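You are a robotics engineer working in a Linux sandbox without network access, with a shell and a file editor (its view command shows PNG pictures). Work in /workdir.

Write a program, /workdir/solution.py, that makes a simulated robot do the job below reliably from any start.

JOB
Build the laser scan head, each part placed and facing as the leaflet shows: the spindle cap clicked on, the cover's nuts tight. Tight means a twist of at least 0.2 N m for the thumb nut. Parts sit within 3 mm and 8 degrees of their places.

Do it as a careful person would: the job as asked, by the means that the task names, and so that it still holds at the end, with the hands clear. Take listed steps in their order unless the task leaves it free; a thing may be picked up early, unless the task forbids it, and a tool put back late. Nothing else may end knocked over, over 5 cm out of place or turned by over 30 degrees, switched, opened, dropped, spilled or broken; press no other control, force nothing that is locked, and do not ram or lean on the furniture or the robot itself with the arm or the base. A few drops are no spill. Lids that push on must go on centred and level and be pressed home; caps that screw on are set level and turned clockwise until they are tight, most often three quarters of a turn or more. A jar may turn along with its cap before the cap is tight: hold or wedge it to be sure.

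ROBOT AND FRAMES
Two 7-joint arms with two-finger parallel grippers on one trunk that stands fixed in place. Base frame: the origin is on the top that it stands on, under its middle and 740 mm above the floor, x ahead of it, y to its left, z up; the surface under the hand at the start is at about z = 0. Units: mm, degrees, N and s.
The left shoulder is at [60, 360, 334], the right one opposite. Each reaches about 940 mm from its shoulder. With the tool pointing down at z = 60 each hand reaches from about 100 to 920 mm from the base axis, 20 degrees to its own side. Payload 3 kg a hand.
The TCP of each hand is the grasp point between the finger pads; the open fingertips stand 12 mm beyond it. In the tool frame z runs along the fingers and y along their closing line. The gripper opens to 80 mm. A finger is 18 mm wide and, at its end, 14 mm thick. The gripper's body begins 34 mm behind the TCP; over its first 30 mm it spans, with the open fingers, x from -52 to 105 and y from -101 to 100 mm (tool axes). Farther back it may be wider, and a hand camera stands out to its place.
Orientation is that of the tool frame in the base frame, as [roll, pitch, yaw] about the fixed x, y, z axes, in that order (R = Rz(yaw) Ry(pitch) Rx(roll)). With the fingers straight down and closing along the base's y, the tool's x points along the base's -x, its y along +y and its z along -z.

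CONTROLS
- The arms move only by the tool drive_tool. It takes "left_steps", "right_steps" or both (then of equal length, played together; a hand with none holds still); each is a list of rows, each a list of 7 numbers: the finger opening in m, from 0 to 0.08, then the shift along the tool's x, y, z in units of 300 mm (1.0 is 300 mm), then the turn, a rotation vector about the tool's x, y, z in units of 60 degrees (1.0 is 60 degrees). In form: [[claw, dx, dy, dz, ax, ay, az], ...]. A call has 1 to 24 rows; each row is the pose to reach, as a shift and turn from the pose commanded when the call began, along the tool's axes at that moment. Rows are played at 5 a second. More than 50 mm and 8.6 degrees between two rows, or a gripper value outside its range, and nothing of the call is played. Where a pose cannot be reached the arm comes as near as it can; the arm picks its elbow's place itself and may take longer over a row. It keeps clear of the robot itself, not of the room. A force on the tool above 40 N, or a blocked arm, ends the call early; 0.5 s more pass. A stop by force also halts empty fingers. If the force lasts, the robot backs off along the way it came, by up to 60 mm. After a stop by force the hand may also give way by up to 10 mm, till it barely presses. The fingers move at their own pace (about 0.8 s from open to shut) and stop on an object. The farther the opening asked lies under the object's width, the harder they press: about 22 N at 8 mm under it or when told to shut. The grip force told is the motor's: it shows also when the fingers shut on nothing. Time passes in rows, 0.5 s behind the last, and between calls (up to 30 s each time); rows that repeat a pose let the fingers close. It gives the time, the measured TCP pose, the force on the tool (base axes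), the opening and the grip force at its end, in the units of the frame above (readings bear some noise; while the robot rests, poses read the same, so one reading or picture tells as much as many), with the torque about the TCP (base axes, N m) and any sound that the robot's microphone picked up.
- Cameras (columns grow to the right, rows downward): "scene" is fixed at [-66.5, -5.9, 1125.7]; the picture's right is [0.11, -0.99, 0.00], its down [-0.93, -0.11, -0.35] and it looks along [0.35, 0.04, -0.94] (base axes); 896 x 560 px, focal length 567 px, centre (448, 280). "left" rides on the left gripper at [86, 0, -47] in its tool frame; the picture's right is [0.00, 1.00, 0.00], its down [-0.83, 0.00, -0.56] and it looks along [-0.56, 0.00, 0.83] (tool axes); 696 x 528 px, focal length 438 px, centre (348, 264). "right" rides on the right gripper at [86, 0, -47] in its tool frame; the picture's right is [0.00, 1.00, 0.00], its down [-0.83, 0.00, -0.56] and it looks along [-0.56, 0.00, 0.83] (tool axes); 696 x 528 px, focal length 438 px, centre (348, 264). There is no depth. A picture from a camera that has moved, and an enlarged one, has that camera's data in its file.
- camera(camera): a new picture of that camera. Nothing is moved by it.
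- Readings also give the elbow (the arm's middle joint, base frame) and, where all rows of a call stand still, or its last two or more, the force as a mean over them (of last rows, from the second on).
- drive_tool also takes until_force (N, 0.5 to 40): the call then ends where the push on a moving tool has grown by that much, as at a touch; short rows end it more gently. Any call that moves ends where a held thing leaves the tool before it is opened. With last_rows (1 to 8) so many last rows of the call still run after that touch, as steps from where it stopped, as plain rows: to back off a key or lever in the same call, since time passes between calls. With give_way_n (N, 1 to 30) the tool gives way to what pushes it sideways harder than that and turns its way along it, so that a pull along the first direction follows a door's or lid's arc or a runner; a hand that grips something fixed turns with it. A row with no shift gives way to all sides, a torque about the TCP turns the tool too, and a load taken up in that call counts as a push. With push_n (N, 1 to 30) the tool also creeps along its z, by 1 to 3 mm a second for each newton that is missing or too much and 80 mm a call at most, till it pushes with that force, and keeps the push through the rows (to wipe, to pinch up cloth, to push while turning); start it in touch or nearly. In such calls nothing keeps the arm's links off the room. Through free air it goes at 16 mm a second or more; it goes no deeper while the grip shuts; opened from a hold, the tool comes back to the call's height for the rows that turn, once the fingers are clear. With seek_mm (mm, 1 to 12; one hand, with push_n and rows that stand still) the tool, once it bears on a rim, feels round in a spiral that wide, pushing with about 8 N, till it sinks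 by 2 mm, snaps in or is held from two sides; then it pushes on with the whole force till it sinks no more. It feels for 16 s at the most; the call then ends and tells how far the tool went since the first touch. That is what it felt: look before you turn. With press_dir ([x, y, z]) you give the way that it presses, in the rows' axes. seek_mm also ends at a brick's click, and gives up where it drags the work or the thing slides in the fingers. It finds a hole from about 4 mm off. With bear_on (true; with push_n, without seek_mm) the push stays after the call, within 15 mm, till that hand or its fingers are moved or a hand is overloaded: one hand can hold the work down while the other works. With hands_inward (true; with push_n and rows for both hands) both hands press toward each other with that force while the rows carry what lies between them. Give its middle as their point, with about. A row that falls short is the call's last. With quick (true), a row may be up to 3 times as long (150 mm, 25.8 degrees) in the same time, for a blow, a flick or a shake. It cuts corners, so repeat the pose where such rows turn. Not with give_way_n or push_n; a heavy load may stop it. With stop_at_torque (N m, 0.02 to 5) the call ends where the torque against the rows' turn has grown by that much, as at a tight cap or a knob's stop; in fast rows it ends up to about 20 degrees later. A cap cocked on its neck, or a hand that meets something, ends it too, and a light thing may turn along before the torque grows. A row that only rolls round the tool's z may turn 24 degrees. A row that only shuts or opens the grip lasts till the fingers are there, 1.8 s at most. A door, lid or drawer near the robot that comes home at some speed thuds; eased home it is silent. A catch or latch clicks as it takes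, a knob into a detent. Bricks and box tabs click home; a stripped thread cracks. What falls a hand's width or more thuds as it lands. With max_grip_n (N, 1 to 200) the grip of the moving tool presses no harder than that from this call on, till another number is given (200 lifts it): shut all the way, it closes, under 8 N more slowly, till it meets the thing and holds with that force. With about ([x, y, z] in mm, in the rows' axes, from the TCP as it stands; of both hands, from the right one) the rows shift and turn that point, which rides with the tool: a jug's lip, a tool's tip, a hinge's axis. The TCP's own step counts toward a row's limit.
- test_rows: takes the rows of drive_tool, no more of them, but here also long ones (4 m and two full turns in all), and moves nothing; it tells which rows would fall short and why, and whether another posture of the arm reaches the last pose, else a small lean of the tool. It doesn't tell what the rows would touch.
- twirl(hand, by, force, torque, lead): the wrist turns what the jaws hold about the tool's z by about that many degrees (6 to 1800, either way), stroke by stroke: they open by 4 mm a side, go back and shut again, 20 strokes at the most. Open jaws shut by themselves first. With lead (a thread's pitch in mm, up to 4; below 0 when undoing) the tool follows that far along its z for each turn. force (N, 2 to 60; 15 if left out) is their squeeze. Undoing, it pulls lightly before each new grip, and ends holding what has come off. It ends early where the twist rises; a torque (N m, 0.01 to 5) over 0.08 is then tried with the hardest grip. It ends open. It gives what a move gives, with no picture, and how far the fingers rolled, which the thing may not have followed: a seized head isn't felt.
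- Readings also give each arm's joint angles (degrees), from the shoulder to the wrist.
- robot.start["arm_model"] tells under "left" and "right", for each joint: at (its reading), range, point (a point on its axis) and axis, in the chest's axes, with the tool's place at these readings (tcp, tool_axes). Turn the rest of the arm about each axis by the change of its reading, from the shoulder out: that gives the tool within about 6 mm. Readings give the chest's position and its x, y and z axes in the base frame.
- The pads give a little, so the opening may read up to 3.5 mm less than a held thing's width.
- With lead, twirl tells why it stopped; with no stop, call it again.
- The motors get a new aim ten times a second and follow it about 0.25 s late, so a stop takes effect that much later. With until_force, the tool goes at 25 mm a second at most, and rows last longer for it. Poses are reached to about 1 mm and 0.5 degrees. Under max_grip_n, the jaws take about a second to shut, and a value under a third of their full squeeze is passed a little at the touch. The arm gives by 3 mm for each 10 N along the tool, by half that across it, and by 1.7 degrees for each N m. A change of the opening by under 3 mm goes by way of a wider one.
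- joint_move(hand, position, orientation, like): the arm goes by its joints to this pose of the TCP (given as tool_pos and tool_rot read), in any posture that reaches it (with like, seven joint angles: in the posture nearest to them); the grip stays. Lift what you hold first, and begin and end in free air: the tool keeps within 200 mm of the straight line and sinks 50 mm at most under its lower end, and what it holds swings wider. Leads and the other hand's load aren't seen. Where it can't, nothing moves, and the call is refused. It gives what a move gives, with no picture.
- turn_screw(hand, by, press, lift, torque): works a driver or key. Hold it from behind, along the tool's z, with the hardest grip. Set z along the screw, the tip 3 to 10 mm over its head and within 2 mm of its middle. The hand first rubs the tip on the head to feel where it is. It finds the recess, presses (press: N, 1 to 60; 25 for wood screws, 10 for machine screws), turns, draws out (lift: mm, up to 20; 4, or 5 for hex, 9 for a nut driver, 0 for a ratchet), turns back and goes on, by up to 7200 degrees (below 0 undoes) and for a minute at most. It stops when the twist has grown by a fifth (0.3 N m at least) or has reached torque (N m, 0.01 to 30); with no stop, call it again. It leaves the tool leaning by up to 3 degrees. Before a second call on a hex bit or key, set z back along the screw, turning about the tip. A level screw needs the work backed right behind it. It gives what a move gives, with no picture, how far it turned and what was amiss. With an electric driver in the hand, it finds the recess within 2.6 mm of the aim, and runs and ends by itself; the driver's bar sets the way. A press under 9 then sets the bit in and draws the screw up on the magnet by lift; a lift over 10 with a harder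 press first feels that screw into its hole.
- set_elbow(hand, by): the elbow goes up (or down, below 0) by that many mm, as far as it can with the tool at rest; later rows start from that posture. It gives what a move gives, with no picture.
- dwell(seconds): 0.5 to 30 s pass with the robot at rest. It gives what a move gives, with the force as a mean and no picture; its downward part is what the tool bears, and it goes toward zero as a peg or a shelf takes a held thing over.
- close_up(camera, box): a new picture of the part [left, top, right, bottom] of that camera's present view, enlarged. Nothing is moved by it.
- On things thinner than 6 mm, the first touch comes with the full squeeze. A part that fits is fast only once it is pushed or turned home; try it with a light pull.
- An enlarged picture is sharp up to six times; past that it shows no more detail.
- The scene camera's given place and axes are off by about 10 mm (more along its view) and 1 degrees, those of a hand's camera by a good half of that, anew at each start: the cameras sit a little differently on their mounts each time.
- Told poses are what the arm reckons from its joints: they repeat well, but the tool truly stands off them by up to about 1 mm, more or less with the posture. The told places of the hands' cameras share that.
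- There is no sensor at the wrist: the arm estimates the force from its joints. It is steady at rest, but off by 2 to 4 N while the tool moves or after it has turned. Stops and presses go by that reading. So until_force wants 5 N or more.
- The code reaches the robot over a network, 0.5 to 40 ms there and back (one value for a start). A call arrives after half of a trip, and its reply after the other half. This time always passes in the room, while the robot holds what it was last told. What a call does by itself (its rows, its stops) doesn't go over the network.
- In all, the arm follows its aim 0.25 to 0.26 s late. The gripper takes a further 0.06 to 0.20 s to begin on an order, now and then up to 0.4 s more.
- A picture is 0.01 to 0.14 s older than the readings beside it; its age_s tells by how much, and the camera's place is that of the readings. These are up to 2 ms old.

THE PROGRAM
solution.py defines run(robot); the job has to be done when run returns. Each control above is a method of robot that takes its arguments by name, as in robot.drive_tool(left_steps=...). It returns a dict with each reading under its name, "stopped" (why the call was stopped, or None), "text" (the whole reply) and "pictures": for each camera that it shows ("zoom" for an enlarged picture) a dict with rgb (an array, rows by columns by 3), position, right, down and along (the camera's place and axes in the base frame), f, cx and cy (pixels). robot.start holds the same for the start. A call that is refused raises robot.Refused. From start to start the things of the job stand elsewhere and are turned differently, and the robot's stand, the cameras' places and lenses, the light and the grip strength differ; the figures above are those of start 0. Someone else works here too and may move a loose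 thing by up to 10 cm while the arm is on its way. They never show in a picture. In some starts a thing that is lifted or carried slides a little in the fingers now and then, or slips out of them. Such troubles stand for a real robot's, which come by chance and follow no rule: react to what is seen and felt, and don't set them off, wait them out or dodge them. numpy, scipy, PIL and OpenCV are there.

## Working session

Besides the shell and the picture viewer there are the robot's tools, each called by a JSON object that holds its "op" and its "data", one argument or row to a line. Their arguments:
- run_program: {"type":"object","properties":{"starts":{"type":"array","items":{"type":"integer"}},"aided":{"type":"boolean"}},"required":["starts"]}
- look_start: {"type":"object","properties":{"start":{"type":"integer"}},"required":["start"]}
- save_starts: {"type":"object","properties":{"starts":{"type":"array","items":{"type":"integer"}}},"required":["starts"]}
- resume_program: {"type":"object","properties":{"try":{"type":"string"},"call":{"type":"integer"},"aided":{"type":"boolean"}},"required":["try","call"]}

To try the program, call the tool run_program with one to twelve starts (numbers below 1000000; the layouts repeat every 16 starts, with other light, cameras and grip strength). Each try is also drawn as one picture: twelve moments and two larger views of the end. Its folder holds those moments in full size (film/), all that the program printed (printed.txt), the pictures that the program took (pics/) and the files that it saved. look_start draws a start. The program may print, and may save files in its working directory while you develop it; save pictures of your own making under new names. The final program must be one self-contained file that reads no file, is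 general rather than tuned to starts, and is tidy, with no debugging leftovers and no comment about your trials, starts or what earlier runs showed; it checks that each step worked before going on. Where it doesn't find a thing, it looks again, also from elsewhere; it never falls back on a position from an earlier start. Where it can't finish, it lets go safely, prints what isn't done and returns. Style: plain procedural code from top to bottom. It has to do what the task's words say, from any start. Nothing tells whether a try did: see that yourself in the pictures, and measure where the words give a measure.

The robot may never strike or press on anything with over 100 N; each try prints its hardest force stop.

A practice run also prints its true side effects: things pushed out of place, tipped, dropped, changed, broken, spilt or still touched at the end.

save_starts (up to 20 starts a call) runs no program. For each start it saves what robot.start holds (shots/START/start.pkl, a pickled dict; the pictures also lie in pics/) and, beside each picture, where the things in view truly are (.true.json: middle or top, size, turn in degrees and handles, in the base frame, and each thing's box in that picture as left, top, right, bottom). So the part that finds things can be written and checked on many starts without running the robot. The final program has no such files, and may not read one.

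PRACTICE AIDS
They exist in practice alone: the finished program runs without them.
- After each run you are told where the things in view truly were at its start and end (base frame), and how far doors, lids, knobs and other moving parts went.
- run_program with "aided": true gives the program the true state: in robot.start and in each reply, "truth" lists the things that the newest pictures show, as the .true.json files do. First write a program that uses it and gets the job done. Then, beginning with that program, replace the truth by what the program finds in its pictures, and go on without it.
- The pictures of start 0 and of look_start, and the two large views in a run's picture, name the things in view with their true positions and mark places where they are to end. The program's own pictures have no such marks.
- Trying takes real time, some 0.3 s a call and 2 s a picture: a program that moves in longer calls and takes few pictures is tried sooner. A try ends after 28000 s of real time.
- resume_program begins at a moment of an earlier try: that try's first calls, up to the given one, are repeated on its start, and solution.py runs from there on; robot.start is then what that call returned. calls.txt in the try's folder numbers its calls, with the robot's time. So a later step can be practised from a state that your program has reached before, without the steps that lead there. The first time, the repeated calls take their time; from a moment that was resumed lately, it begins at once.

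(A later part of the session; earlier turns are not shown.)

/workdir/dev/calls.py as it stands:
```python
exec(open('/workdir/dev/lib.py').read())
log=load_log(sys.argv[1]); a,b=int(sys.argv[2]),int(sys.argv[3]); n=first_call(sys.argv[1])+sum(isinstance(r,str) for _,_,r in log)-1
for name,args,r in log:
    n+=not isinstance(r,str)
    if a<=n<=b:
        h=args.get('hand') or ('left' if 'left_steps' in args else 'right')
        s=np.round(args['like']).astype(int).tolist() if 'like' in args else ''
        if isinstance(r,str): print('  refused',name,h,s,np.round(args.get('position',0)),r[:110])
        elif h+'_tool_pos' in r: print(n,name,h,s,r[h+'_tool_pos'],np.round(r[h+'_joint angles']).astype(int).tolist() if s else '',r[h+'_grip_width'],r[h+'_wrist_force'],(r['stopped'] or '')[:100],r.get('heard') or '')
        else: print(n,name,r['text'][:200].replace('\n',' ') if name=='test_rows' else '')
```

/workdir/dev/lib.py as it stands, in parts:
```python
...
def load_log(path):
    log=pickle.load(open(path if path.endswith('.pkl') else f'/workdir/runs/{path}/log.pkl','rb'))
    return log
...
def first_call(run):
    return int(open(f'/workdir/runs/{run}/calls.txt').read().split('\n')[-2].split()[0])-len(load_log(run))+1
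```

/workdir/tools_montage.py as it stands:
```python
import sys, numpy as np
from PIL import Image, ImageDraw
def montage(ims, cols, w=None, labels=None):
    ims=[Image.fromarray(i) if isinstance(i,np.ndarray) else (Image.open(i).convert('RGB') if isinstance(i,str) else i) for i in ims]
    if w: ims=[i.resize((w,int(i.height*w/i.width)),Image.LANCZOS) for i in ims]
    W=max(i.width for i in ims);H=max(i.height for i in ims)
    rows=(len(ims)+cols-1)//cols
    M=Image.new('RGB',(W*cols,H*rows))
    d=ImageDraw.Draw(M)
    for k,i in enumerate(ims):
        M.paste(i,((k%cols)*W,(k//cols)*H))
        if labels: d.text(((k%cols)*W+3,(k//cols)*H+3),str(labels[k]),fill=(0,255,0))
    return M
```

View /workdir/v.png

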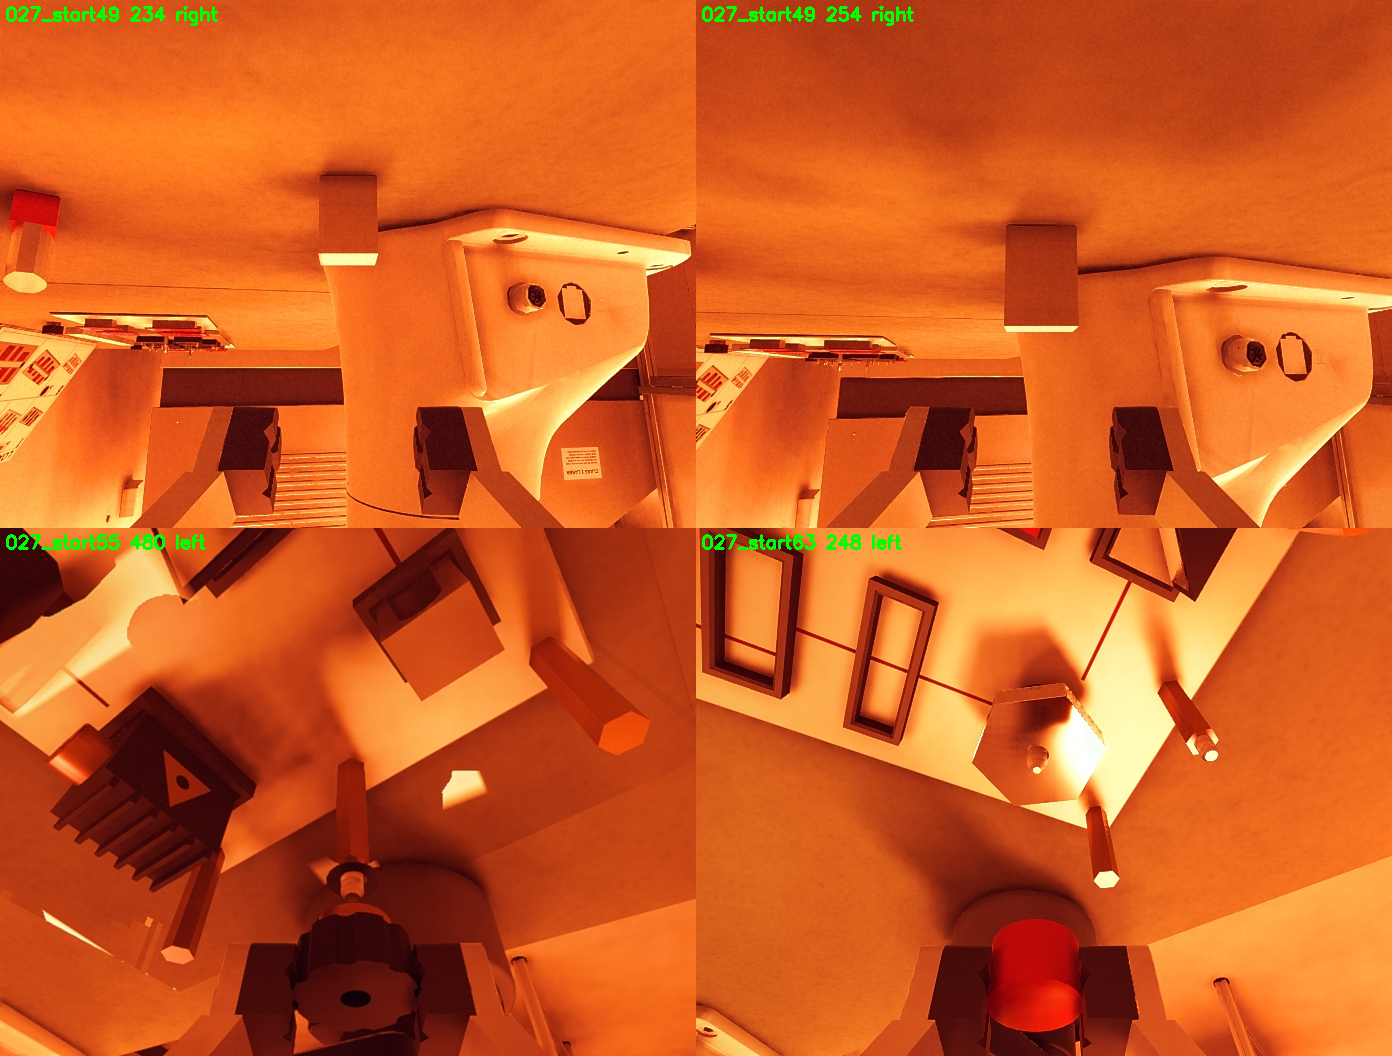

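```bash
cd /workdir && cat > dev/tr.py <<'E'
"""dev/tr.py RUN name a b : truth of a thing over calls"""
exec(open('/workdir/dev/lib.py').read())
run=sys.argv[1]; log=load_log(run); n=first_call(run)+sum(isinstance(r,str) for _,_,r in log)-1; last=None
for name,a,r in log:
    n+=not isinstance(r,str)
    if int(sys.argv[3])<=n<=int(sys.argv[4]) and not isinstance(r,str):
        t=[t for t in r.get('truth') or [] if sys.argv[2] in t['name']]
        s=str([{k:v for k,v in x.items() if k not in('box','name','size')} for x in t])
        if t and s!=last: print(n,name,s[:420]); last=s
E
python dev/tr.py 027_start51 cap 236 300; python dev/calls.py 027_start51 239 247; python dev/tr.py 027_start52 cap 215 240;  python dev/tr.py 027_start52 nut 420 440; python dev/tr.py 027_start52 chassis 420 440
```

```text
236 joint_move [{'centre': [289.0, -145.0, 144.0], 'yaw': -36.0, 'tilt': 0, 'foot_top_z': [136.0, 151.0]}]
239 drive_tool [{'centre': [290.0, -144.0, 74.0], 'yaw': -37.0, 'tilt': 0, 'foot_top_z': [66.0, 82.0]}]
241 drive_tool [{'centre': [290.0, -145.0, 67.0], 'yaw': -37.0, 'tilt': 0, 'foot_top_z': [60.0, 75.0]}]
242 drive_tool [{'centre': [290.0, -145.0, 54.0], 'yaw': -36.0, 'tilt': 0, 'foot_top_z': [46.0, 61.0]}]
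244 drive_tool [{'centre': [290.0, -144.0, 55.0], 'yaw': -36.0, 'tilt': 0, 'foot_top_z': [48.0, 63.0]}]
239 drive_tool right  [290.7, -144.1, 82.4]  19.4 [0.7, -0.1, 0.6]  
240 camera 
241 drive_tool right  [291.2, -144.7, 75.4]  19.4 [0.4, -0.3, -1.7]  
242 drive_tool right  [291.3, -144.2, 60.9]  19.4 [-0.3, 0.1, 1.7] stopped in row 12 (right hand): the force on the tool changed by as much as was asked; the commanded 
243 drive_tool right  [291.5, -144.3, 58.6]  19.5 [-3.0, -3.0, 23.3]  snap
244 drive_tool right  [291.8, -144.2, 59.8]  28.5 [-0.4, 0.4, -1.8]  pop
245 drive_tool right  [290.5, -144.7, 140.5]  28.5 [0.8, -0.6, -1.8]  
246 camera 
247 drive_tool right  [290.8, -144.7, 140.6]  34.4 [1.3, -1.3, -2.0]  
215 camera [{'centre': [336.0, 35.0, 143.0], 'yaw': -106.0, 'tilt': 0, 'foot_top_z': [135.0, 151.0]}]
216 drive_tool [{'centre': [337.0, 36.0, 75.0], 'yaw': -106.0, 'tilt': 0, 'foot_top_z': [67.0, 82.0]}]
218 drive_tool [{'centre': [337.0, 36.0, 67.0], 'yaw': -106.0, 'tilt': 0, 'foot_top_z': [60.0, 75.0]}]
219 drive_tool [{'centre': [337.0, 35.0, 55.0], 'yaw': -106.0, 'tilt': 0, 'foot_top_z': [47.0, 62.0]}]
220 drive_tool [{'centre': [336.0, 36.0, 55.0], 'yaw': -106.0, 'tilt': 0, 'foot_top_z': [48.0, 63.0]}]
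221 drive_tool [{'centre': [336.0, 36.0, 54.0], 'yaw': -106.0, 'tilt': 0, 'foot_top_z': [46.0, 61.0]}]
222 drive_tool [{'centre': [336.0, 36.0, 54.0], 'yaw': -107.0, 'tilt': 0, 'foot_top_z': [46.0, 61.0]}]
420 drive_tool [{'centre': [311.0, 91.0, 75.0], 'yaw': 168.0, 'tilt': 0, 'foot_top_z': [66.0, 84.0]}, {'centre': [255.0, -159.0, 76.0], 'yaw': 128.0, 'tilt': 0, 'foot_top_z': [67.0, 85.0]}]
421 drive_tool [{'centre': [311.0, 91.0, 75.0], 'yaw': 168.0, 'tilt': 0, 'foot_top_z': [66.0, 84.0]}, {'centre': [255.0, -159.0, 76.0], 'yaw': -6.0, 'tilt': 0, 'foot_top_z': [67.0, 85.0]}]
423 drive_tool [{'centre': [311.0, 91.0, 75.0], 'yaw': 168.0, 'tilt': 0, 'foot_top_z': [66.0, 84.0]}, {'centre': [255.0, -159.0, 76.0], 'yaw': -141.0, 'tilt': 0, 'foot_top_z': [67.0, 85.0]}]
426 drive_tool [{'centre': [311.0, 91.0, 75.0], 'yaw': 168.0, 'tilt': 0, 'foot_top_z': [66.0, 84.0]}, {'centre': [255.0, -159.0, 75.0], 'yaw': 83.0, 'tilt': 0, 'foot_top_z': [66.0, 84.0]}]
428 drive_tool [{'centre': [311.0, 91.0, 75.0], 'yaw': 168.0, 'tilt': 0, 'foot_top_z': [66.0, 84.0]}, {'centre': [255.0, -159.0, 75.0], 'yaw': -20.0, 'tilt': 0, 'foot_top_z': [66.0, 84.0]}]
431 drive_tool [{'centre': [311.0, 91.0, 75.0], 'yaw': 168.0, 'tilt': 0, 'foot_top_z': [66.0, 84.0]}, {'centre': [255.0, -159.0, 75.0], 'yaw': -28.0, 'tilt': 0, 'foot_top_z': [66.0, 84.0]}]
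420 drive_tool [{'centre': [283.0, -34.0, 36.0], 'yaw': 77.0, 'tilt': 0, 'foot_top_z': [0.0, 72.0]}]
```

```bash
cd /workdir && cat > dev/txt.py <<'E'
exec(open('/workdir/dev/lib.py').read())
run=sys.argv[1]; log=load_log(run); n=first_call(run)+sum(isinstance(r,str) for _,_,r in log)-1
for name,a,r in log:
    n+=not isinstance(r,str)
    if int(sys.argv[2])<=n<=int(sys.argv[3]) and not isinstance(r,str):
        rows=a.get('left_steps') or a.get('right_steps') or [[]]
        print(n,name,len(rows),np.round(rows[-1],3),{k:v for k,v in a.items() if 'steps' not in k}); print('   ',' | '.join(l for l in r['text'].split('\n') if not l.startswith(('left_','right_','chest','truth')))[:600])
E
python dev/txt.py 027_start51 242 245; python dev/txt.py 027_start52 220 223;  python dev/calls.py 027_start52 219 224; for s in 49 55 57 60 62 63; do grep -h -B1 "snap" runs/027_start$s/notes.txt | grep down| cut -c1-170; done; python - <<'E'
exec(open('/workdir/dev/lib.py').read())
for s in (49,50,51,52,55,56,57,60,62,63):
    log=load_log(f'027_start{s}'); print(s,[(k,r['heard']) for k,(n,a,r) in enumerate(log) if not isinstance(r,str) and r.get('heard')])
E
```

```text
242 drive_tool 13 [ 0.   -0.   -0.    0.08 -0.   -0.   -0.  ] {'until_force': 29}
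    t: 358.5 | right joints allow a turn about the tool's z of: [310.0, -100.0] | stopped in row 12 (right hand): the force on the tool changed by as much as was asked; the commanded pose now lies on the row's line, as far along as the tool got
243 drive_tool 6 [ 0.   -0.    0.    0.03 -0.   -0.    0.  ] {'until_force': 29}
    t: 360.2 | right joints allow a turn about the tool's z of: [310.0, -120.0] | heard: snap
244 drive_tool 1 [0.03 0.   0.   0.   0.   0.   0.  ] {}
    t: 362.2 | right joints allow a turn about the tool's z of: [310.0, -120.0] | heard: pop
245 drive_tool 4 [ 0.03  0.   -0.   -0.3   0.    0.    0.  ] {}
    t: 363.5 | right joints allow a turn about the tool's z of: [300.0, -110.0]
220 drive_tool 7 [ 0.    0.    0.    0.04  0.   -0.    0.  ] {'until_force': 29}
    t: 323.9 | left joints allow a turn about the tool's z of: [200.0, -220.0] | stopped in row 7 (left hand): the force on the tool changed by as much as was asked; the commanded pose now lies on the row's line, as far along as the tool got
221 drive_tool 6 [0.   0.   0.   0.04 0.   0.   0.  ] {'until_force': 29}
    t: 325.7 | left joints allow a turn about the tool's z of: [200.0, -220.0] | heard: snap
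222 drive_tool 1 [0.03 0.   0.   0.   0.   0.   0.  ] {}
    t: 327.0 | left joints allow a turn about the tool's z of: [200.0, -220.0] | stops so far: 1, the hardest at 40 N | stopped in row 1 (left hand): the force on the tool passed its limit at 40 N (the readings are from after the stop); the commanded pose is now the measured one
223 drive_tool 4 [ 0.03  0.   -0.   -0.3   0.    0.    0.  ] {}
    t: 328.3 | left joints allow a turn about the tool's z of: [150.0, -170.0] | stops so far: 1, the hardest at 40 N
219 drive_tool left  [336.7, 34.5, 61.7]  19.2 [0.2, 0.6, 2.8] stopped in row 13 (left hand): the force on the tool changed by as much as was asked; the commanded  
220 drive_tool left  [336.3, 35.1, 60.3]  19.2 [-2.4, -0.1, 0.2] stopped in row 7 (left hand): the force on the tool changed by as much as was asked; the commanded p 
221 drive_tool left  [336.1, 35.1, 58.9]  19.2 [-9.1, 7.6, 24.8]  snap
222 drive_tool left  [336.2, 35.3, 59.1]  24.5 [2.3, -0.5, -2.2] stopped in row 1 (left hand): the force on the tool passed its limit at 40 N (the readings are from  
223 drive_tool left  [336.3, 35.6, 149.4]  28.5 [0.7, -0.4, 0.3]  
224 camera 
[224] down True [-0.19  0.46  0.18] [0.0, 0.8, 2.1] snap
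[305] down True [-0.04  0.12 -0.75] [0.8, 0.3, 0.5] None
[306] down True [-0.14  0.12 -0.85] [-0.3, -1.0, 0.6] snap
[207] down False [ 1.16  0.65 -2.61] [-1.5, -4.8, 24.1] snap
[230] down False [ 0.7  -0.97 -2.88] [-0.9, 4.3, 17.7] snap
[222] down True [ 0.12 -0.39 -0.32] [0.1, -0.9, -0.3] None
[223] down False [ 0.12 -0.29 -0.32] [-2.0, 8.1, 24.4] snap
[334] down True [-0.15 -0.05 -0.53] [-0.1, 1.0, 1.0] None
[335] down True [ 0.25  0.25 -0.33] [-0.5, 2.0, 0.5] snap
49 [(224, 'snap')]
50 [(217, 'snap')]
51 [(243, 'snap'), (244, 'pop'), (334, 'snap')]
52 [(221, 'snap')]
55 [(306, 'snap')]
56 [(290, 'snap')]
57 [(207, 'snap')]
60 [(230, 'snap')]
62 [(223, 'snap'), (330, 'thud')]
63 [(335, 'snap')]
```

```bash
cd /workdir && python dev/calls.py 027_start55 419 462 | cut -c1-130; cat > dev/nuts.py <<'E'
"""total true turn of each nut from when it was set on its stud"""
exec(open('/workdir/dev/lib.py').read())
for d in sorted(glob.glob(f'/workdir/runs/{sys.argv[1]}*/log.pkl')):
    log=load_log(d); out=[]; cur=None
    for k,(n,a,r) in enumerate(log):
        if isinstance(r,str) or n!='drive_tool': continue
        h='left' if 'left_steps' in a else 'right'; rows=np.array(a[h+'_steps']); p=np.array(r[h+'_tool_pos'])
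        t=[t for t in r.get('truth') or [] if 'nut' in t['name'] and np.linalg.norm(np.array(t['centre'])-p)<16 and t['centre'][2]>70]
        if not t:
            if cur and len(cur)>5: out.append(cur)
            cur=None; continue
        y=t[0]['yaw']
        if cur is None: cur=[(y,0,0,0)]; continue
        d_=(cur[-1][0]-y+30)%360-30
        if rows[-1,0]==0 and rows[-1,6]>.2: cur.append((y,cur[-1][1]+d_,d_,int(bool(r['stopped']))))
        else: cur[-1]=(y,cur[-1][1]+d_,*cur[-1][2:])
    print(d.split('/')[-2],[(c[-1][1],[(x[2],x[3]) for x in c[-3:]]) for c in out])
E
python dev/nuts.py 027
```

```text
419 drive_tool right  [368.2, 3.9, 91.6]  24.5 [-0.5, 0.0, -0.5]  
420 drive_tool right  [368.9, 4.0, 88.7]  24.5 [0.9, 0.3, -2.0] stopped in row 4 (right hand): the force on the tool changed by as
421 drive_tool right  [366.8, 2.3, 88.6]  24.5 [-1.9, -5.8, -2.1]  
422 drive_tool right  [367.9, 4.0, 88.9]  38.5 [0.3, 0.4, 0.1]  
423 drive_tool right  [368.7, 3.2, 83.3]  38.5 [-0.7, 0.9, 0.2]  
424 drive_tool right  [366.5, 4.9, 82.5]  24.5 [-3.7, 7.4, 0.1]  
425 drive_tool right  [368.1, 3.6, 82.8]  37.4 [0.0, -0.9, -0.8]  
426 drive_tool right  [366.7, 3.4, 82.7]  24.5 [-3.5, -0.6, 0.1]  
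427 drive_tool right  [368.2, 3.9, 83.3]  38.5 [-0.1, 0.4, -0.8]  
428 drive_tool right  [366.5, 4.6, 83.0]  24.5 [-4.9, 2.8, 0.3]  
429 drive_tool right  [368.2, 3.3, 83.0]  38.5 [1.0, 1.1, -0.4]  
430 drive_tool right  [366.5, 4.4, 82.6]  24.5 [-4.7, 2.9, 0.8]  
431 drive_tool right  [368.1, 4.0, 83.5]  38.5 [0.8, 0.3, 0.5]  
432 drive_tool right  [368.5, 3.5, 82.4]  38.5 [0.8, 0.3, 0.0]  
433 drive_tool right  [365.4, 2.0, 81.8]  24.5 [-8.5, -3.8, 1.3]  
434 drive_tool right  [367.8, 3.4, 82.4]  37.4 [0.9, 0.7, 0.2]  
435 drive_tool right  [365.2, 2.6, 82.1]  24.5 [-11.1, -3.4, 4.4]  
436 drive_tool right  [368.4, 3.4, 82.0]  37.4 [0.0, 1.1, -1.4]  
437 drive_tool right  [368.6, 3.6, 82.9]  37.4 [0.1, 1.2, -1.3]  
438 drive_tool right  [365.3, 2.8, 82.5]  24.5 [-8.2, -2.7, 3.6]  
439 drive_tool right  [368.3, 3.9, 83.3]  38.5 [-0.4, -0.2, -0.6]  
440 drive_tool right  [365.1, 2.6, 82.9]  24.5 [-8.0, -3.8, 2.2]  
441 drive_tool right  [368.4, 3.5, 82.7]  38.5 [1.0, 0.0, 0.6]  
442 drive_tool right  [365.2, 2.9, 82.6]  24.5 [-10.3, -2.3, 3.0]  
443 drive_tool right  [368.0, 4.1, 83.6]  38.5 [-0.7, 0.3, 0.1]  
444 drive_tool right  [368.3, 4.0, 82.2]  38.5 [-0.7, 0.2, -0.2]  
445 drive_tool right  [365.0, 2.9, 81.8]  24.5 [-11.1, -2.0, 3.2]  
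446 drive_tool right  [368.2, 3.7, 81.7]  37.4 [0.2, 0.6, 0.1]  
447 drive_tool right  [368.1, 3.8, 83.5]  37.4 [0.2, 0.5, 0.0]  
448 drive_tool right  [365.0, 3.2, 82.9]  24.5 [-9.2, -2.8, 2.3]  
449 drive_tool right  [368.6, 3.6, 83.2]  38.5 [-0.4, 0.8, 0.3]  
450 drive_tool right  [365.0, 3.3, 82.7]  24.5 [-9.3, -2.9, 3.7]  
451 drive_tool right  [368.1, 3.7, 83.0]  38.5 [0.0, 0.0, -1.7]  
452 drive_tool right  [365.2, 3.5, 82.7]  24.5 [-7.2, -0.6, 4.0]  
453 drive_tool right  [368.5, 3.9, 83.3]  38.5 [1.2, -0.4, 1.2]  
454 drive_tool right  [365.1, 3.3, 83.0]  24.5 [-11.6, -1.6, 3.7]  
455 drive_tool right  [369.3, 3.6, 82.8]  37.4 [-1.2, 0.4, -0.1]  
456 drive_tool right  [368.1, 4.2, 83.1]  37.4 [-0.9, 0.2, 0.0]  
457 drive_tool right  [365.1, 4.5, 82.8]  24.5 [-0.2, -0.1, 1.6] stopped in row 8 (right hand): the torque grew by the amount aske
458 drive_tool right  [365.0, 4.4, 82.8]  37.4 [0.6, 0.0, 0.9]  
459 drive_tool right  [368.5, 4.2, 82.8]  37.4 [0.0, 0.3, 0.7]  
460 drive_tool right  [366.1, 6.0, 82.8]  24.5 [0.3, 0.0, 0.4] stopped in row 4 (right hand): the torque grew by the amount asked;
461 drive_tool right  [366.1, 6.0, 82.8]  33.5 [0.5, -0.4, -0.7]  
462 drive_tool right  [365.7, 5.3, 172.5]  33.5 [0.7, -0.2, -1.7]  
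027_start49 []
027_start50 [(2282.0, [(141.0, 0), (115.0, 1), (5.0, 1)]), (1809.0, [(136.0, 0), (134.0, 0), (136.0, 0)])]
027_start51 [(1976.0, [(134.0, 0), (134.0, 1), (8.0, 1)]), (2284.0, [(134.0, 0), (135.0, 0), (135.0, 0)])]
027_start52 [(1988.0, [(134.0, 0), (117.0, 1), (48.0, 1)]), (2045.0, [(136.0, 0), (103.0, 1), (8.0, 1)])]
027_start55 [(2281.0, [(134.0, 0), (38.0, 1), (12.0, 1)])]
027_start56 [(2336.0, [(136.0, 0), (26.0, 1), (6.0, 1)]), (2319.0, [(135.0, 0), (41.0, 1), (12.0, 1)])]
027_start57 [(2260.0, [(135.0, 0), (32.0, 1), (7.0, 1)]), (1973.0, [(135.0, 0), (12.0, 1), (17.0, 1)])]
027_start59 []
027_start60 [(2352.0, [(135.0, 0), (67.0, 1), (10.0, 1)]), (2028.0, [(134.0, 0), (1.0, 1), (0.0, 1)])]
027_start62 []
027_start63 [(2062.0, [(134.0, 0), (46.0, 1), (1.0, 1)]), (1890.0, [(136.0, 0), (134.0, 0), (136.0, 0)])]
```

```bash
cd /workdir && for s in 50 51 63 60; do echo $s; grep -E "stroke|on stud|seated" runs/027_start$s/notes.txt | tail -12 | sed 's/the torque grew by the amount asked; th/STOP/' | cut -c1-110; done; python dev/tr.py 027_start50 nut 455 471 | cut -c1-200
```

```text
50
[379] stroke 1750 140  [ 0.7  -0.51 -0.44] 0.04 26.2 None
[381] stroke 1890 140  [ 0.8  -0.31 -0.24] 0.06 25.5 None
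[384] stroke 2005 114 : the torque grew by the amount asked; t [ 0.6  -0.61 -0.74] -0.03 24.8 None
[386] stroke 2034 29  STOP [ 0.5  -1.01 -0.54] -0.12 24.8 None
[389] seated 0.64 [0.04 0.03 0.16] [ 0.26 -0.15 -1.3 ] off truth [0.15 1.56 0.41] yaw -0.6 tilt 0.2/0
[426] on stud -120 20 [-0.33  0.1   5.54]
[454] stroke 1760 194  [-0.53  0.7   5.74] -0.25 24.5 None
[457] stroke 1953 193  [-0.33  0.7   5.54] 0.11 24.5 None
[460] stroke 2147 193  [-0.53  1.    5.54] -0.18 24.5 None
[463] stroke 2340 193  [-1.03  1.5   5.84] 0.16 24.5 None
[466] stroke 2533 193  [-0.43  1.    6.04] -0.06 24.5 None
[469] seated 0.69 [ 0.46 -0.22  1.41] [0.08 0.51 0.93] off truth [-0.53 -0.9   0.37] yaw 6.4 tilt 0.1/0
51
[491] stroke 1754 140  [-0.57 -0.09 -0.85] -0.07 24.6 None
[493] stroke 1894 140  [-0.47 -0.29 -0.65] 0.15 24.6 None
[496] stroke 2033 140  STOP [ 0.03 -0.89  0.45] 0.03 24.6 None
[499] stroke 2053 12 STOPe [-0.57 -0.09 -0.35] -0.17 24.6 None
[502] seated 0.65 [0.29 0.56 1.18] [0.25 0.18 0.36] off truth [0.9  0.33 0.08] yaw -8.6 tilt 0.0/0
[518] on stud -120 20 [0.32 0.86 5.75]
[549] stroke 1810 179  [-0.88  0.76  6.05] -0.31 24.5 None
[552] stroke 1989 179  [-0.78  0.56  5.25] -0.16 24.5 None
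[555] stroke 2168 179  [-1.38  0.96  5.55] -0.02 24.5 None
[558] stroke 2347 179  [-1.48  1.16  5.95] -0.18 24.5 None
[561] stroke 2526 179  [-0.98  0.76  6.05] -0.17 24.5 None
[564] seated 0.6 [-0.14  0.16  0.49] [-0.44  0.01  0.49] off truth [ 0.8  -0.61 -0.06] yaw 0.2 tilt 0.0/0
63
[630] stroke 1891 140  [ 1.28  1.3  -0.32] -0.23 24.3 None
[632] stroke 2031 140  [ 0.98  1.   -0.62] -0.2 24.6 None
[635] stroke 2081 50 STOPe [-0.42  1.9  -0.72] -0.33 24.3 None
[638] stroke 2101 6 STOPe [-0.12  0.9   0.08] -0.05 24.3 None
[641] seated 0.68 [ 0.52 -0.24  1.  ] [ 0.15  0.4  -0.86] off truth [-0.81  0.18  0.03] yaw 3.4 tilt 0.1/0
[657] on stud -120 20 [-0.44 -0.48  6.37]
[688] stroke 1849 183  [-0.64  1.52  6.07] -0.01 24.3 None
[691] stroke 2032 183  [-0.94  1.62  6.37] -0.07 24.3 None
[694] stroke 2215 183  [-0.74  1.72  6.67] -0.06 24.3 None
[697] stroke 2398 183  [-1.44  1.82  6.17] -0.2 24.3 None
[700] stroke 2581 183  [-0.84  1.72  6.57] -0.24 24.0 None
[703] seated 0.69 [-0.48  0.6   1.76] [-0.09 -0.48  0.55] off truth [ 0.77  0.54 -0.11] yaw -4.6 tilt 0.1/0
60
[449] stroke 1892 140  [-0.84 -2.05 -0.55] -0.2 24.6 None
[451] stroke 2032 140  [-0.94 -1.85 -0.95] -0.09 24.6 None
[453] stroke 2104 72 : the torque grew by the amount asked; t [-0.74 -0.75 -0.65] -0.14 24.6 None
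[456] stroke 2151 48  STOP [-0.14 -0.15 -0.05] -0.21 25.9 None
[459] seated 0.74 [-0.15 -0.02  0.52] [ 0.2  -0.73 -0.57] off truth [1.32 1.02 0.38] yaw 7.8 tilt 0.1/0
[498] on stud -70 70 [0.13 0.09 5.94]
[526] stroke 1751 140  [-1.17  0.79 -0.06] -0.2 24.6 None
[529] stroke 1891 140  [-0.57 -0.11 -0.56] -0.18 24.6 None
[532] stroke 2031 140  [-0.67  0.19 -0.56] 0.08 24.6 None
[535] stroke 2051 6  STOP [-0.57 -0.81 -0.26] 0.27 24.6 None
[538] stroke 2071 7  STOP [-0.97 -0.21 -0.76] 0.14 24.6 None
[541] seated 0.77 [-0.47 -0.22  1.45] [-0.01 -0.57  0.76] off truth [1.53 0.39 0.07] yaw 2.5 tilt 0.1/0
455 drive_tool [{'centre': [149.0, -64.0, 77.0], 'yaw': -88.0, 'tilt': 0, 'foot_top_z': [68.0, 86.0]}, {'centre': [402.0, -28.0, 75.0], 'yaw': -45.0, 'tilt': 0, 'foot_top_z': [66.0, 84.0]}]
457 drive_tool [{'centre': [149.0, -64.0, 77.0], 'yaw': 138.0, 'tilt': 0, 'foot_top_z': [68.0, 86.0]}, {'centre': [402.0, -28.0, 75.0], 'yaw': -45.0, 'tilt': 0, 'foot_top_z': [66.0, 84.0]}]
460 drive_tool [{'centre': [149.0, -64.0, 76.0], 'yaw': 2.0, 'tilt': 0, 'foot_top_z': [67.0, 85.0]}, {'centre': [402.0, -28.0, 75.0], 'yaw': -45.0, 'tilt': 0, 'foot_top_z': [66.0, 84.0]}]
463 drive_tool [{'centre': [149.0, -64.0, 76.0], 'yaw': -132.0, 'tilt': 0, 'foot_top_z': [67.0, 85.0]}, {'centre': [402.0, -28.0, 75.0], 'yaw': -45.0, 'tilt': 0, 'foot_top_z': [66.0, 84.0]}]
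466 drive_tool [{'centre': [149.0, -64.0, 75.0], 'yaw': 92.0, 'tilt': 0, 'foot_top_z': [66.0, 84.0]}, {'centre': [402.0, -28.0, 75.0], 'yaw': -45.0, 'tilt': 0, 'foot_top_z': [66.0, 84.0]}]
```

```bash
cd /workdir && python dev/txt.py 027_start50 426 433 | cut -c1-420;  python - <<'E'
exec(open('/workdir/dev/lib.py').read())
for s,a in ((50,426),(51,518),(63,657)):
    log=[l for l in load_log(f'027_start{s}') if not isinstance(l[2],str)]
    for k in range(a,a+7):
        n,ar,r=log[k]; h='left' if 'left_steps' in ar else 'right'
        print(s,k,h,r[h+'_tool_pos'],r[h+'_tool_rot'],np.round(r[h+'_joint angles']),np.round(np.array(ar[h+'_steps'][-1])*[1000,300,300,300,60,60,60],1))
E
```

```text
426 drive_tool 5 [0.   0.   0.   0.03 0.   0.   0.01] {'until_force': 6}
    t: 651.8 | left joints allow a turn about the tool's z of: [340.0, -40.0] | stopped in row 4 (left hand): the force on the tool changed by as much as was asked; the commanded pose now lies on the row's line, as far along as the tool got
427 drive_tool 4 [0.   0.   0.   0.   0.   0.   0.33] {}
    t: 653.1 | left joints allow a turn about the tool's z of: [320.0, -60.0]
428 drive_tool 8 [ 0.04  0.    0.    0.    0.    0.   -2.33] {}
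    t: 656.2 | left hand out of reach, approached as far as the arm can: row 6 (row 6: the arm would meet the robot's body; short by 0.0 mm and 13.0 degrees) | left joints allow a turn about the tool's z of: [360.0, 0.0]
429 drive_tool 8 [ 0.04  0.    0.    0.02 -0.   -0.   -0.89] {}
    t: 656.9 | left hand out of reach, approached as far as the arm can: row 1 (row 1: the arm would meet the robot's body; short by 1.0 mm and 6.0 degrees) | left joints allow a turn about the tool's z of: [360.0, 0.0]
430 drive_tool 8 [0.   0.   0.   0.   0.   0.   2.33] {}
    t: 659.5 | left joints allow a turn about the tool's z of: [220.0, -140.0]
431 drive_tool 10 [ 0.04  0.    0.    0.    0.    0.   -3.22] {}
    t: 662.2 | left hand out of reach, approached as far as the arm can: row 8 (row 8: the arm would meet the robot's body; short by 0.0 mm and 10.0 degrees) | left joints allow a turn about the tool's z of: [360.0, 0.0]
432 drive_tool 8 [ 0.04 -0.    0.    0.02  0.   -0.   -0.88] {}
    t: 663.0 | left hand out of reach, approached as far as the arm can: row 1 (row 1: the arm would meet the robot's body; short by 1.0 mm and 7.0 degrees) | left joints allow a turn about the tool's z of: [360.0, 0.0]
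433 drive_tool 8 [0.   0.   0.   0.   0.   0.   2.33] {}
    t: 665.3 | left joints allow a turn about the tool's z of: [220.0, -140.0]
50 426 left [148.1, -64.7, 89.6] [-180.0, -0.2, -171.1] [ 76.  10.   2. 150.  -0.  20.  88.] [0.  0.3 0.  7.4 0.2 0.1 0.4]
50 427 left [148.2, -64.6, 89.6] [-179.9, -0.3, 168.7] [ 72.  10.   5. 150.  -2.  20.  68.] [ 0.  0.  0.  0.  0.  0. 20.]
50 428 left [148.7, -64.7, 89.7] [180.0, -0.3, -104.7] [147.  25. -61. 146.  49.  29. 119.] [  38.     0.     0.     0.     0.     0.  -139.9]
50 429 left [148.7, -64.8, 89.7] [-179.9, -0.3, -104.3] [147.  25. -61. 146.  49.  29. 119.] [ 38.    0.1   0.2   5.6  -0.1  -0.2 -53.3]
50 430 left [148.0, -64.5, 89.5] [-179.7, -0.1, 115.4] [119.  14. -37. 149.  23.  22.  -3.] [  0.   0.   0.   0.   0.   0. 140.]
50 431 left [148.9, -65.0, 89.7] [179.8, -0.2, -103.9] [147.  25. -61. 146.  49.  30. 119.] [  38.     0.     0.     0.     0.     0.  -193.2]
50 432 left [148.9, -65.1, 89.7] [179.8, -0.2, -104.3] [147.  25. -61. 146.  49.  30. 119.] [ 38.   -0.1   0.5   5.6   0.   -0.1 -52.5]
51 518 left [313.5, 65.0, 89.0] [179.9, -0.5, -140.8] [ 50.   6.  -0. 158.   2.  17.  87.] [ 0.   0.6  0.1  7.7  0.3 -0.1 -0.2]
51 519 left [313.3, 64.9, 89.0] [-179.8, -0.7, -160.5] [ 48.   6.   2. 158.   2.  17.  67.] [ 0.  0.  0.  0.  0.  0. 20.]
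51 520 left [312.8, 63.9, 89.5] [179.6, -0.3, -59.2] [142.  54. -80. 151.  79.  54. 119.] [  38.     0.     0.     0.     0.     0.  -139.9]
51 521 left [312.7, 64.2, 89.5] [179.6, -0.3, -59.3] [142.  54. -80. 151.  79.  54. 119.] [ 38.   -0.   -0.5   6.2   0.   -0.1 -38.6]
51 522 left [312.4, 65.0, 89.0] [-179.6, -0.4, 160.6] [138.  38. -76. 152.  69.  41. -17.] [  0.   0.   0.   0.   0.   0. 140.]
51 523 left [313.0, 64.4, 90.0] [179.7, -0.4, -59.1] [142.  53. -80. 151.  79.  54. 119.] [  38.     0.     0.     0.     0.     0.  -178.8]
51 524 left [313.0, 64.5, 90.0] [179.6, -0.4, -59.3] [142.  53. -80. 151.  79.  54. 119.] [ 38.    0.3  -0.1   6.7  -0.   -0.2 -38.5]
63 657 left [330.5, -9.1, 89.9] [179.8, -0.4, -144.2] [ 54.  13.  -0. 145.   1.  22.  89.] [ 0.  -0.6  0.1  7.5  0.4  0.   0.2]
63 658 left [329.9, -8.1, 89.9] [179.7, -0.5, -164.4] [ 50.  13.   3. 145.  -1.  22.  70.] [ 0.  0.  0.  0.  0.  0. 20.]
63 659 left [330.7, -9.4, 91.2] [179.5, 0.0, -67.3] [134.  52. -74. 139.  73.  53. 119.] [  38.    0.    0.    0.    0.    0. -140.]
63 660 left [331.6, -8.9, 90.6] [179.5, 0.1, -67.4] [134.  52. -74. 139.  72.  53. 119.] [ 38.   -0.6  -0.6   7.7   0.1   0.2 -42.9]
63 661 left [332.2, -7.4, 90.1] [-179.9, -0.2, 152.5] [125.  34. -64. 141.  57.  38. -13.] [  0.   0.   0.   0.   0.   0. 140.]
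63 662 left [331.4, -8.5, 90.1] [179.6, -0.3, -66.9] [134.  53. -74. 139.  74.  54. 119.] [  38.     0.     0.     0.     0.     0.  -183.1]
63 663 left [331.3, -8.4, 90.0] [179.5, -0.3, -67.1] [134.  53. -74. 139.  74.  54. 119.] [ 38.   -0.1   0.4   6.6   0.1  -0.1 -42.5]
```

```bash
cd /workdir && sed -n '13,27p' runs/027_start55/notes.txt | cut -c1-120; grep -n -B6 "leads spindle" runs/027_start55/notes.txt | cut -c1-150; grep -B8 "leads thumb" runs/027_start63/notes.txt | cut -c1-170; python dev/calls.py 027_start63 446 456 | cut -c1-200; grep -B12 "leads spindle" runs/027_start56/notes.txt | cut -c1-170
```

```text
[57] laser module 2279 off truth [ 0.14 -0.72  0.  ] yaw 0.4 tilt 0.0/0
[57] sloped mirror 2192 off truth [-0.3  -0.31  0.  ] yaw -0.5 tilt 0.0/0
[57] scan lens 2000 off truth [-1.22 -0.21  0.  ] yaw -0.2 tilt 0.0/0
[57] polygon mirror 1606 off truth [-0.11 -0.41  0.  ] yaw 0.3 tilt 0.0/0
[57] beam shaper 1566 off truth [-0.95 -0.35  0.  ] yaw 0.4 tilt 0.0/0
[57] corner mirror 1318 off truth [-1.32 -1.13  0.  ] yaw -0.5 tilt 0.0/0
[57] collimator lens 1205 off truth [-0.94  0.11  0.  ] yaw -1.2 tilt 0.0/0
[57] thumb nut 1 1141 off truth [0.99 0.22 0.  ] yaw 0.9 tilt 0.0/0
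[57] slit plate 1052 off truth [-0.24 -0.81  0.  ] yaw -1.3 tilt 0.0/0
[57] spindle cap 1005 off truth [-0.1  -1.15  0.  ] yaw 10.5 tilt 0.0/0
[57] thumb nut 2 953 off truth [ 0.31 -1.11  0.  ] yaw -5.8 tilt 0.0/0
[57] beam sensor 945 off truth [-0.51 -0.93  0.  ] yaw -2.1 tilt 0.0/0
[57] PLAN laser module ('laser module', 'right', 'seat', 2.3, 26.0, 180, [91.0, 44.0, -34.0, 95.0, 30.0, 51.0, 106.0])
[61] find again laser module 2477 0.91 off truth [ 0.08 -0.78 -0.08] yaw 0.7 tilt 0.0/0
[63] find again laser module 2952 0.83 off truth [ 0.4  -0.88 -0.26] yaw 0.7 tilt 0.0/0
124-[221] chassis 0.85 [-0.17 -0.03 -0.36] [-0.02  0.03  0.01]
125-[221] hold 0.74 [0.09 0.02 0.12] [-0.03 -0.01 -0.  ] off truth [ 0.31  0.12 -0.21] yaw 9.3 tilt 0.1/0
126-[223] down True [-0.21  0.01  0.04] [-1.0, 0.3, 0.1] None
127-[224] down True [-0.31  0.01  0.04] [0.2, -0.1, -0.2] None
128-[229] hold 0.67 [-0.02  0.16  0.07] [ 0.02 -0.01 -0.  ] off truth [-0.11 -0.2   0.62] yaw 6.3 tilt 0.1/0
129-[231] stood False [ 0.09 -0.08  0.12] [-0.1, -0.2, 3.2]
130:[267] leads spindle cap [(1076, [286.0, 140.0]), (-87, [429.0, 22.0]), (-63, [386.0, -90.0]), (-80, [462.0, 91.0]), (-58, [385.0, 44.0]), (-77, [4
[434] seated 0.85 [-0.06  0.1  -2.  ] [ 0.38  0.69 -0.28] off truth [ 1.91  1.3  -0.32] yaw 0.4 tilt 0.2/0
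[434] PLAN thumb nut 1 ('thumb nut 1', 'left', 'seat', 1.4, 25.5, 180, [51.0, 44.0, -0.0, 87.0, -0.0, 49.0, 69.0])
[440] find again thumb nut 1 922 0.75 off truth [-1.81  0.7   0.45] yaw -1.7 tilt 0.0/0
[442] find again thumb nut 1 982 0.68 off truth [-2.03  0.16  0.95] yaw 4.6 tilt 0.0/0
[444] shut 25.4 of 25.5 43.5
[445] lifted 25.4 [1.0, -1.5, -2.5] None
[452] hold 0.73 [0.14 0.35 0.28] [ 0.04 -0.27 -0.1 ] off truth [-0.99  0.06  0.17] yaw -6.8 tilt 0.4/0
[454] stood False [0.43 0.26 0.57] [0.8, 1.2, 1.6]
[491] leads thumb nut 1 [(1204, [514.0, -190.0]), (-62, [389.0, -91.0]), (-74, [335.0, 33.0]), (-249, [543.0, -275.0]), (-56, [191.0, -231.0]), (-98, [64.0, -38.0]), (-49
[514]   lies thumb nut 1 927 0.66 [0. 0. 1.] off truth [1.94 0.63 0.32] yaw -7.8 tilt 0.2/0
[514]   lies thumb nut 1 934 0.65 [-0. -0.  1.] off truth [1.95 0.62 0.33] yaw -0.4 tilt 0.2/0
[514]   lies thumb nut 1 924 0.65 [-0. -0.  1.] off truth [1.97 0.64 0.35] yaw 6.8 tilt 0.1/0
[514] PLAN thumb nut 1 ('thumb nut 1', 'left', 'seat', 1.4, 25.5, 180, [50.0, 45.0, -0.0, 86.0, -0.0, 49.0, 68.0])
[521] find again thumb nut 1 1031 0.68 off truth [-0.69  0.63  0.71] yaw 0.1 tilt 0.0/0
[523] find again thumb nut 1 -739 0.0 off truth [ 10.11 -14.97   0.71] yaw 1.8 tilt 0.0/0
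[558] leads thumb nut 1 [(1022, [518.0, -106.0]), (-72, [385.0, -93.0]), (-20, [193.0, -210.0]), (-110, [337.0, 33.0]), (-62, [69.0, 9.0]), (128, [408.0, 698.0]), (-126, 
446 drive_tool left  [507.2, -191.9, 169.6]  25.4 [-0.5, -1.0, -1.7]  
  refused joint_move right [2, -69, 45, 160, 37, 98, -19] [ 182. -159.  300.] it found no way there; nothing moved
447 test_rows every row is in reach
448 drive_tool right  [180.4, -159.0, 299.2]  24.0 [2.1, 1.4, -2.5]  
449 joint_move right [0, -42, 0, 100, 0, 122, -7] [279.6, -360.1, 690.6] [0, -42, 0, 100, 0, 122, -7] 24.0 [2.6, 0.7, -0.2]  
450 joint_move left [48, 44, 4, 87, -3, 49, 71] [511.2, -191.3, 106.9] [48, 44, 3, 86, -4, 49, 71] 25.4 [0.2, -2.2, 0.2]  
451 test_rows every row is in reach
452 camera 
453 drive_tool left  [512.2, -191.0, 37.7]  25.4 [-0.9, -0.4, 0.2]  
454 drive_tool left  [512.2, -190.8, 18.3]  25.4 [0.8, 1.2, 1.6]  
455 drive_tool left  [511.3, -190.9, 17.2]  33.5 [0.6, 1.6, -2.8]  
456 drive_tool left  [512.0, -191.2, 107.2]  33.5 [0.7, -0.2, -3.3]  
[181] PLAN spindle cap ('spindle cap', 'left', 'stand', 15.0, 20.0, 130, [-40.0, 9.0, -0.0, 158.0, -0.0, 63.0, -0.0])
[186] find again spindle cap 830 0.87 off truth [-0.99 -0.01  0.28] yaw -11.0 tilt 0.0/0
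[188] find again spindle cap 767 0.76 off truth [-0.6   0.11  0.63] yaw 1.9 tilt 0.0/0
[190] shut 18.7 of 20 35.1
[191] lifted 18.7 [-3.0, -0.2, 0.5] None
[194] hold 0.81 [ 0.07 -0.37  0.14] [ 0.08 -0.01  0.38] off truth [-0.12 -0.01  0.9 ] yaw -9.7 tilt 0.5/1
[196] stood True [0.45 0.74 0.7 ] [1.0, 0.1, 1.5]
[198] PLAN spindle cap ('spindle cap', 'right', 'seat', 2.9, 20.0, 180, [68.0, 67.0, -0.0, 45.0, -0.0, 68.0, -90.0])
[205] find again spindle cap 855 0.91 off truth [0.22 0.08 0.25] yaw 4.2 tilt 0.0/0
[207] find again spindle cap 215 0.9 off truth [-2.08 -3.78  0.71] yaw 5.7 tilt 0.0/1
[208] PLAN spindle cap ('spindle cap', 'left', 'seat', 7.6, 20.0, 180, [-49.0, -11.0, 49.0, 171.0, 27.0, 18.0, 108.0])
[215] find again spindle cap -497 0.0 off truth [-16.28 -78.78   0.71] yaw 4.2 tilt 0.0/0
[251] leads spindle cap [(854, [386.0, 465.0]), (-11, [342.0, 520.0]), (-67, [426.0, -64.0]), (-39, [228.0, 344.0]), (-111, [489.0, 22.0]), (-67, [153.0, -33.0]), (-94, [
```

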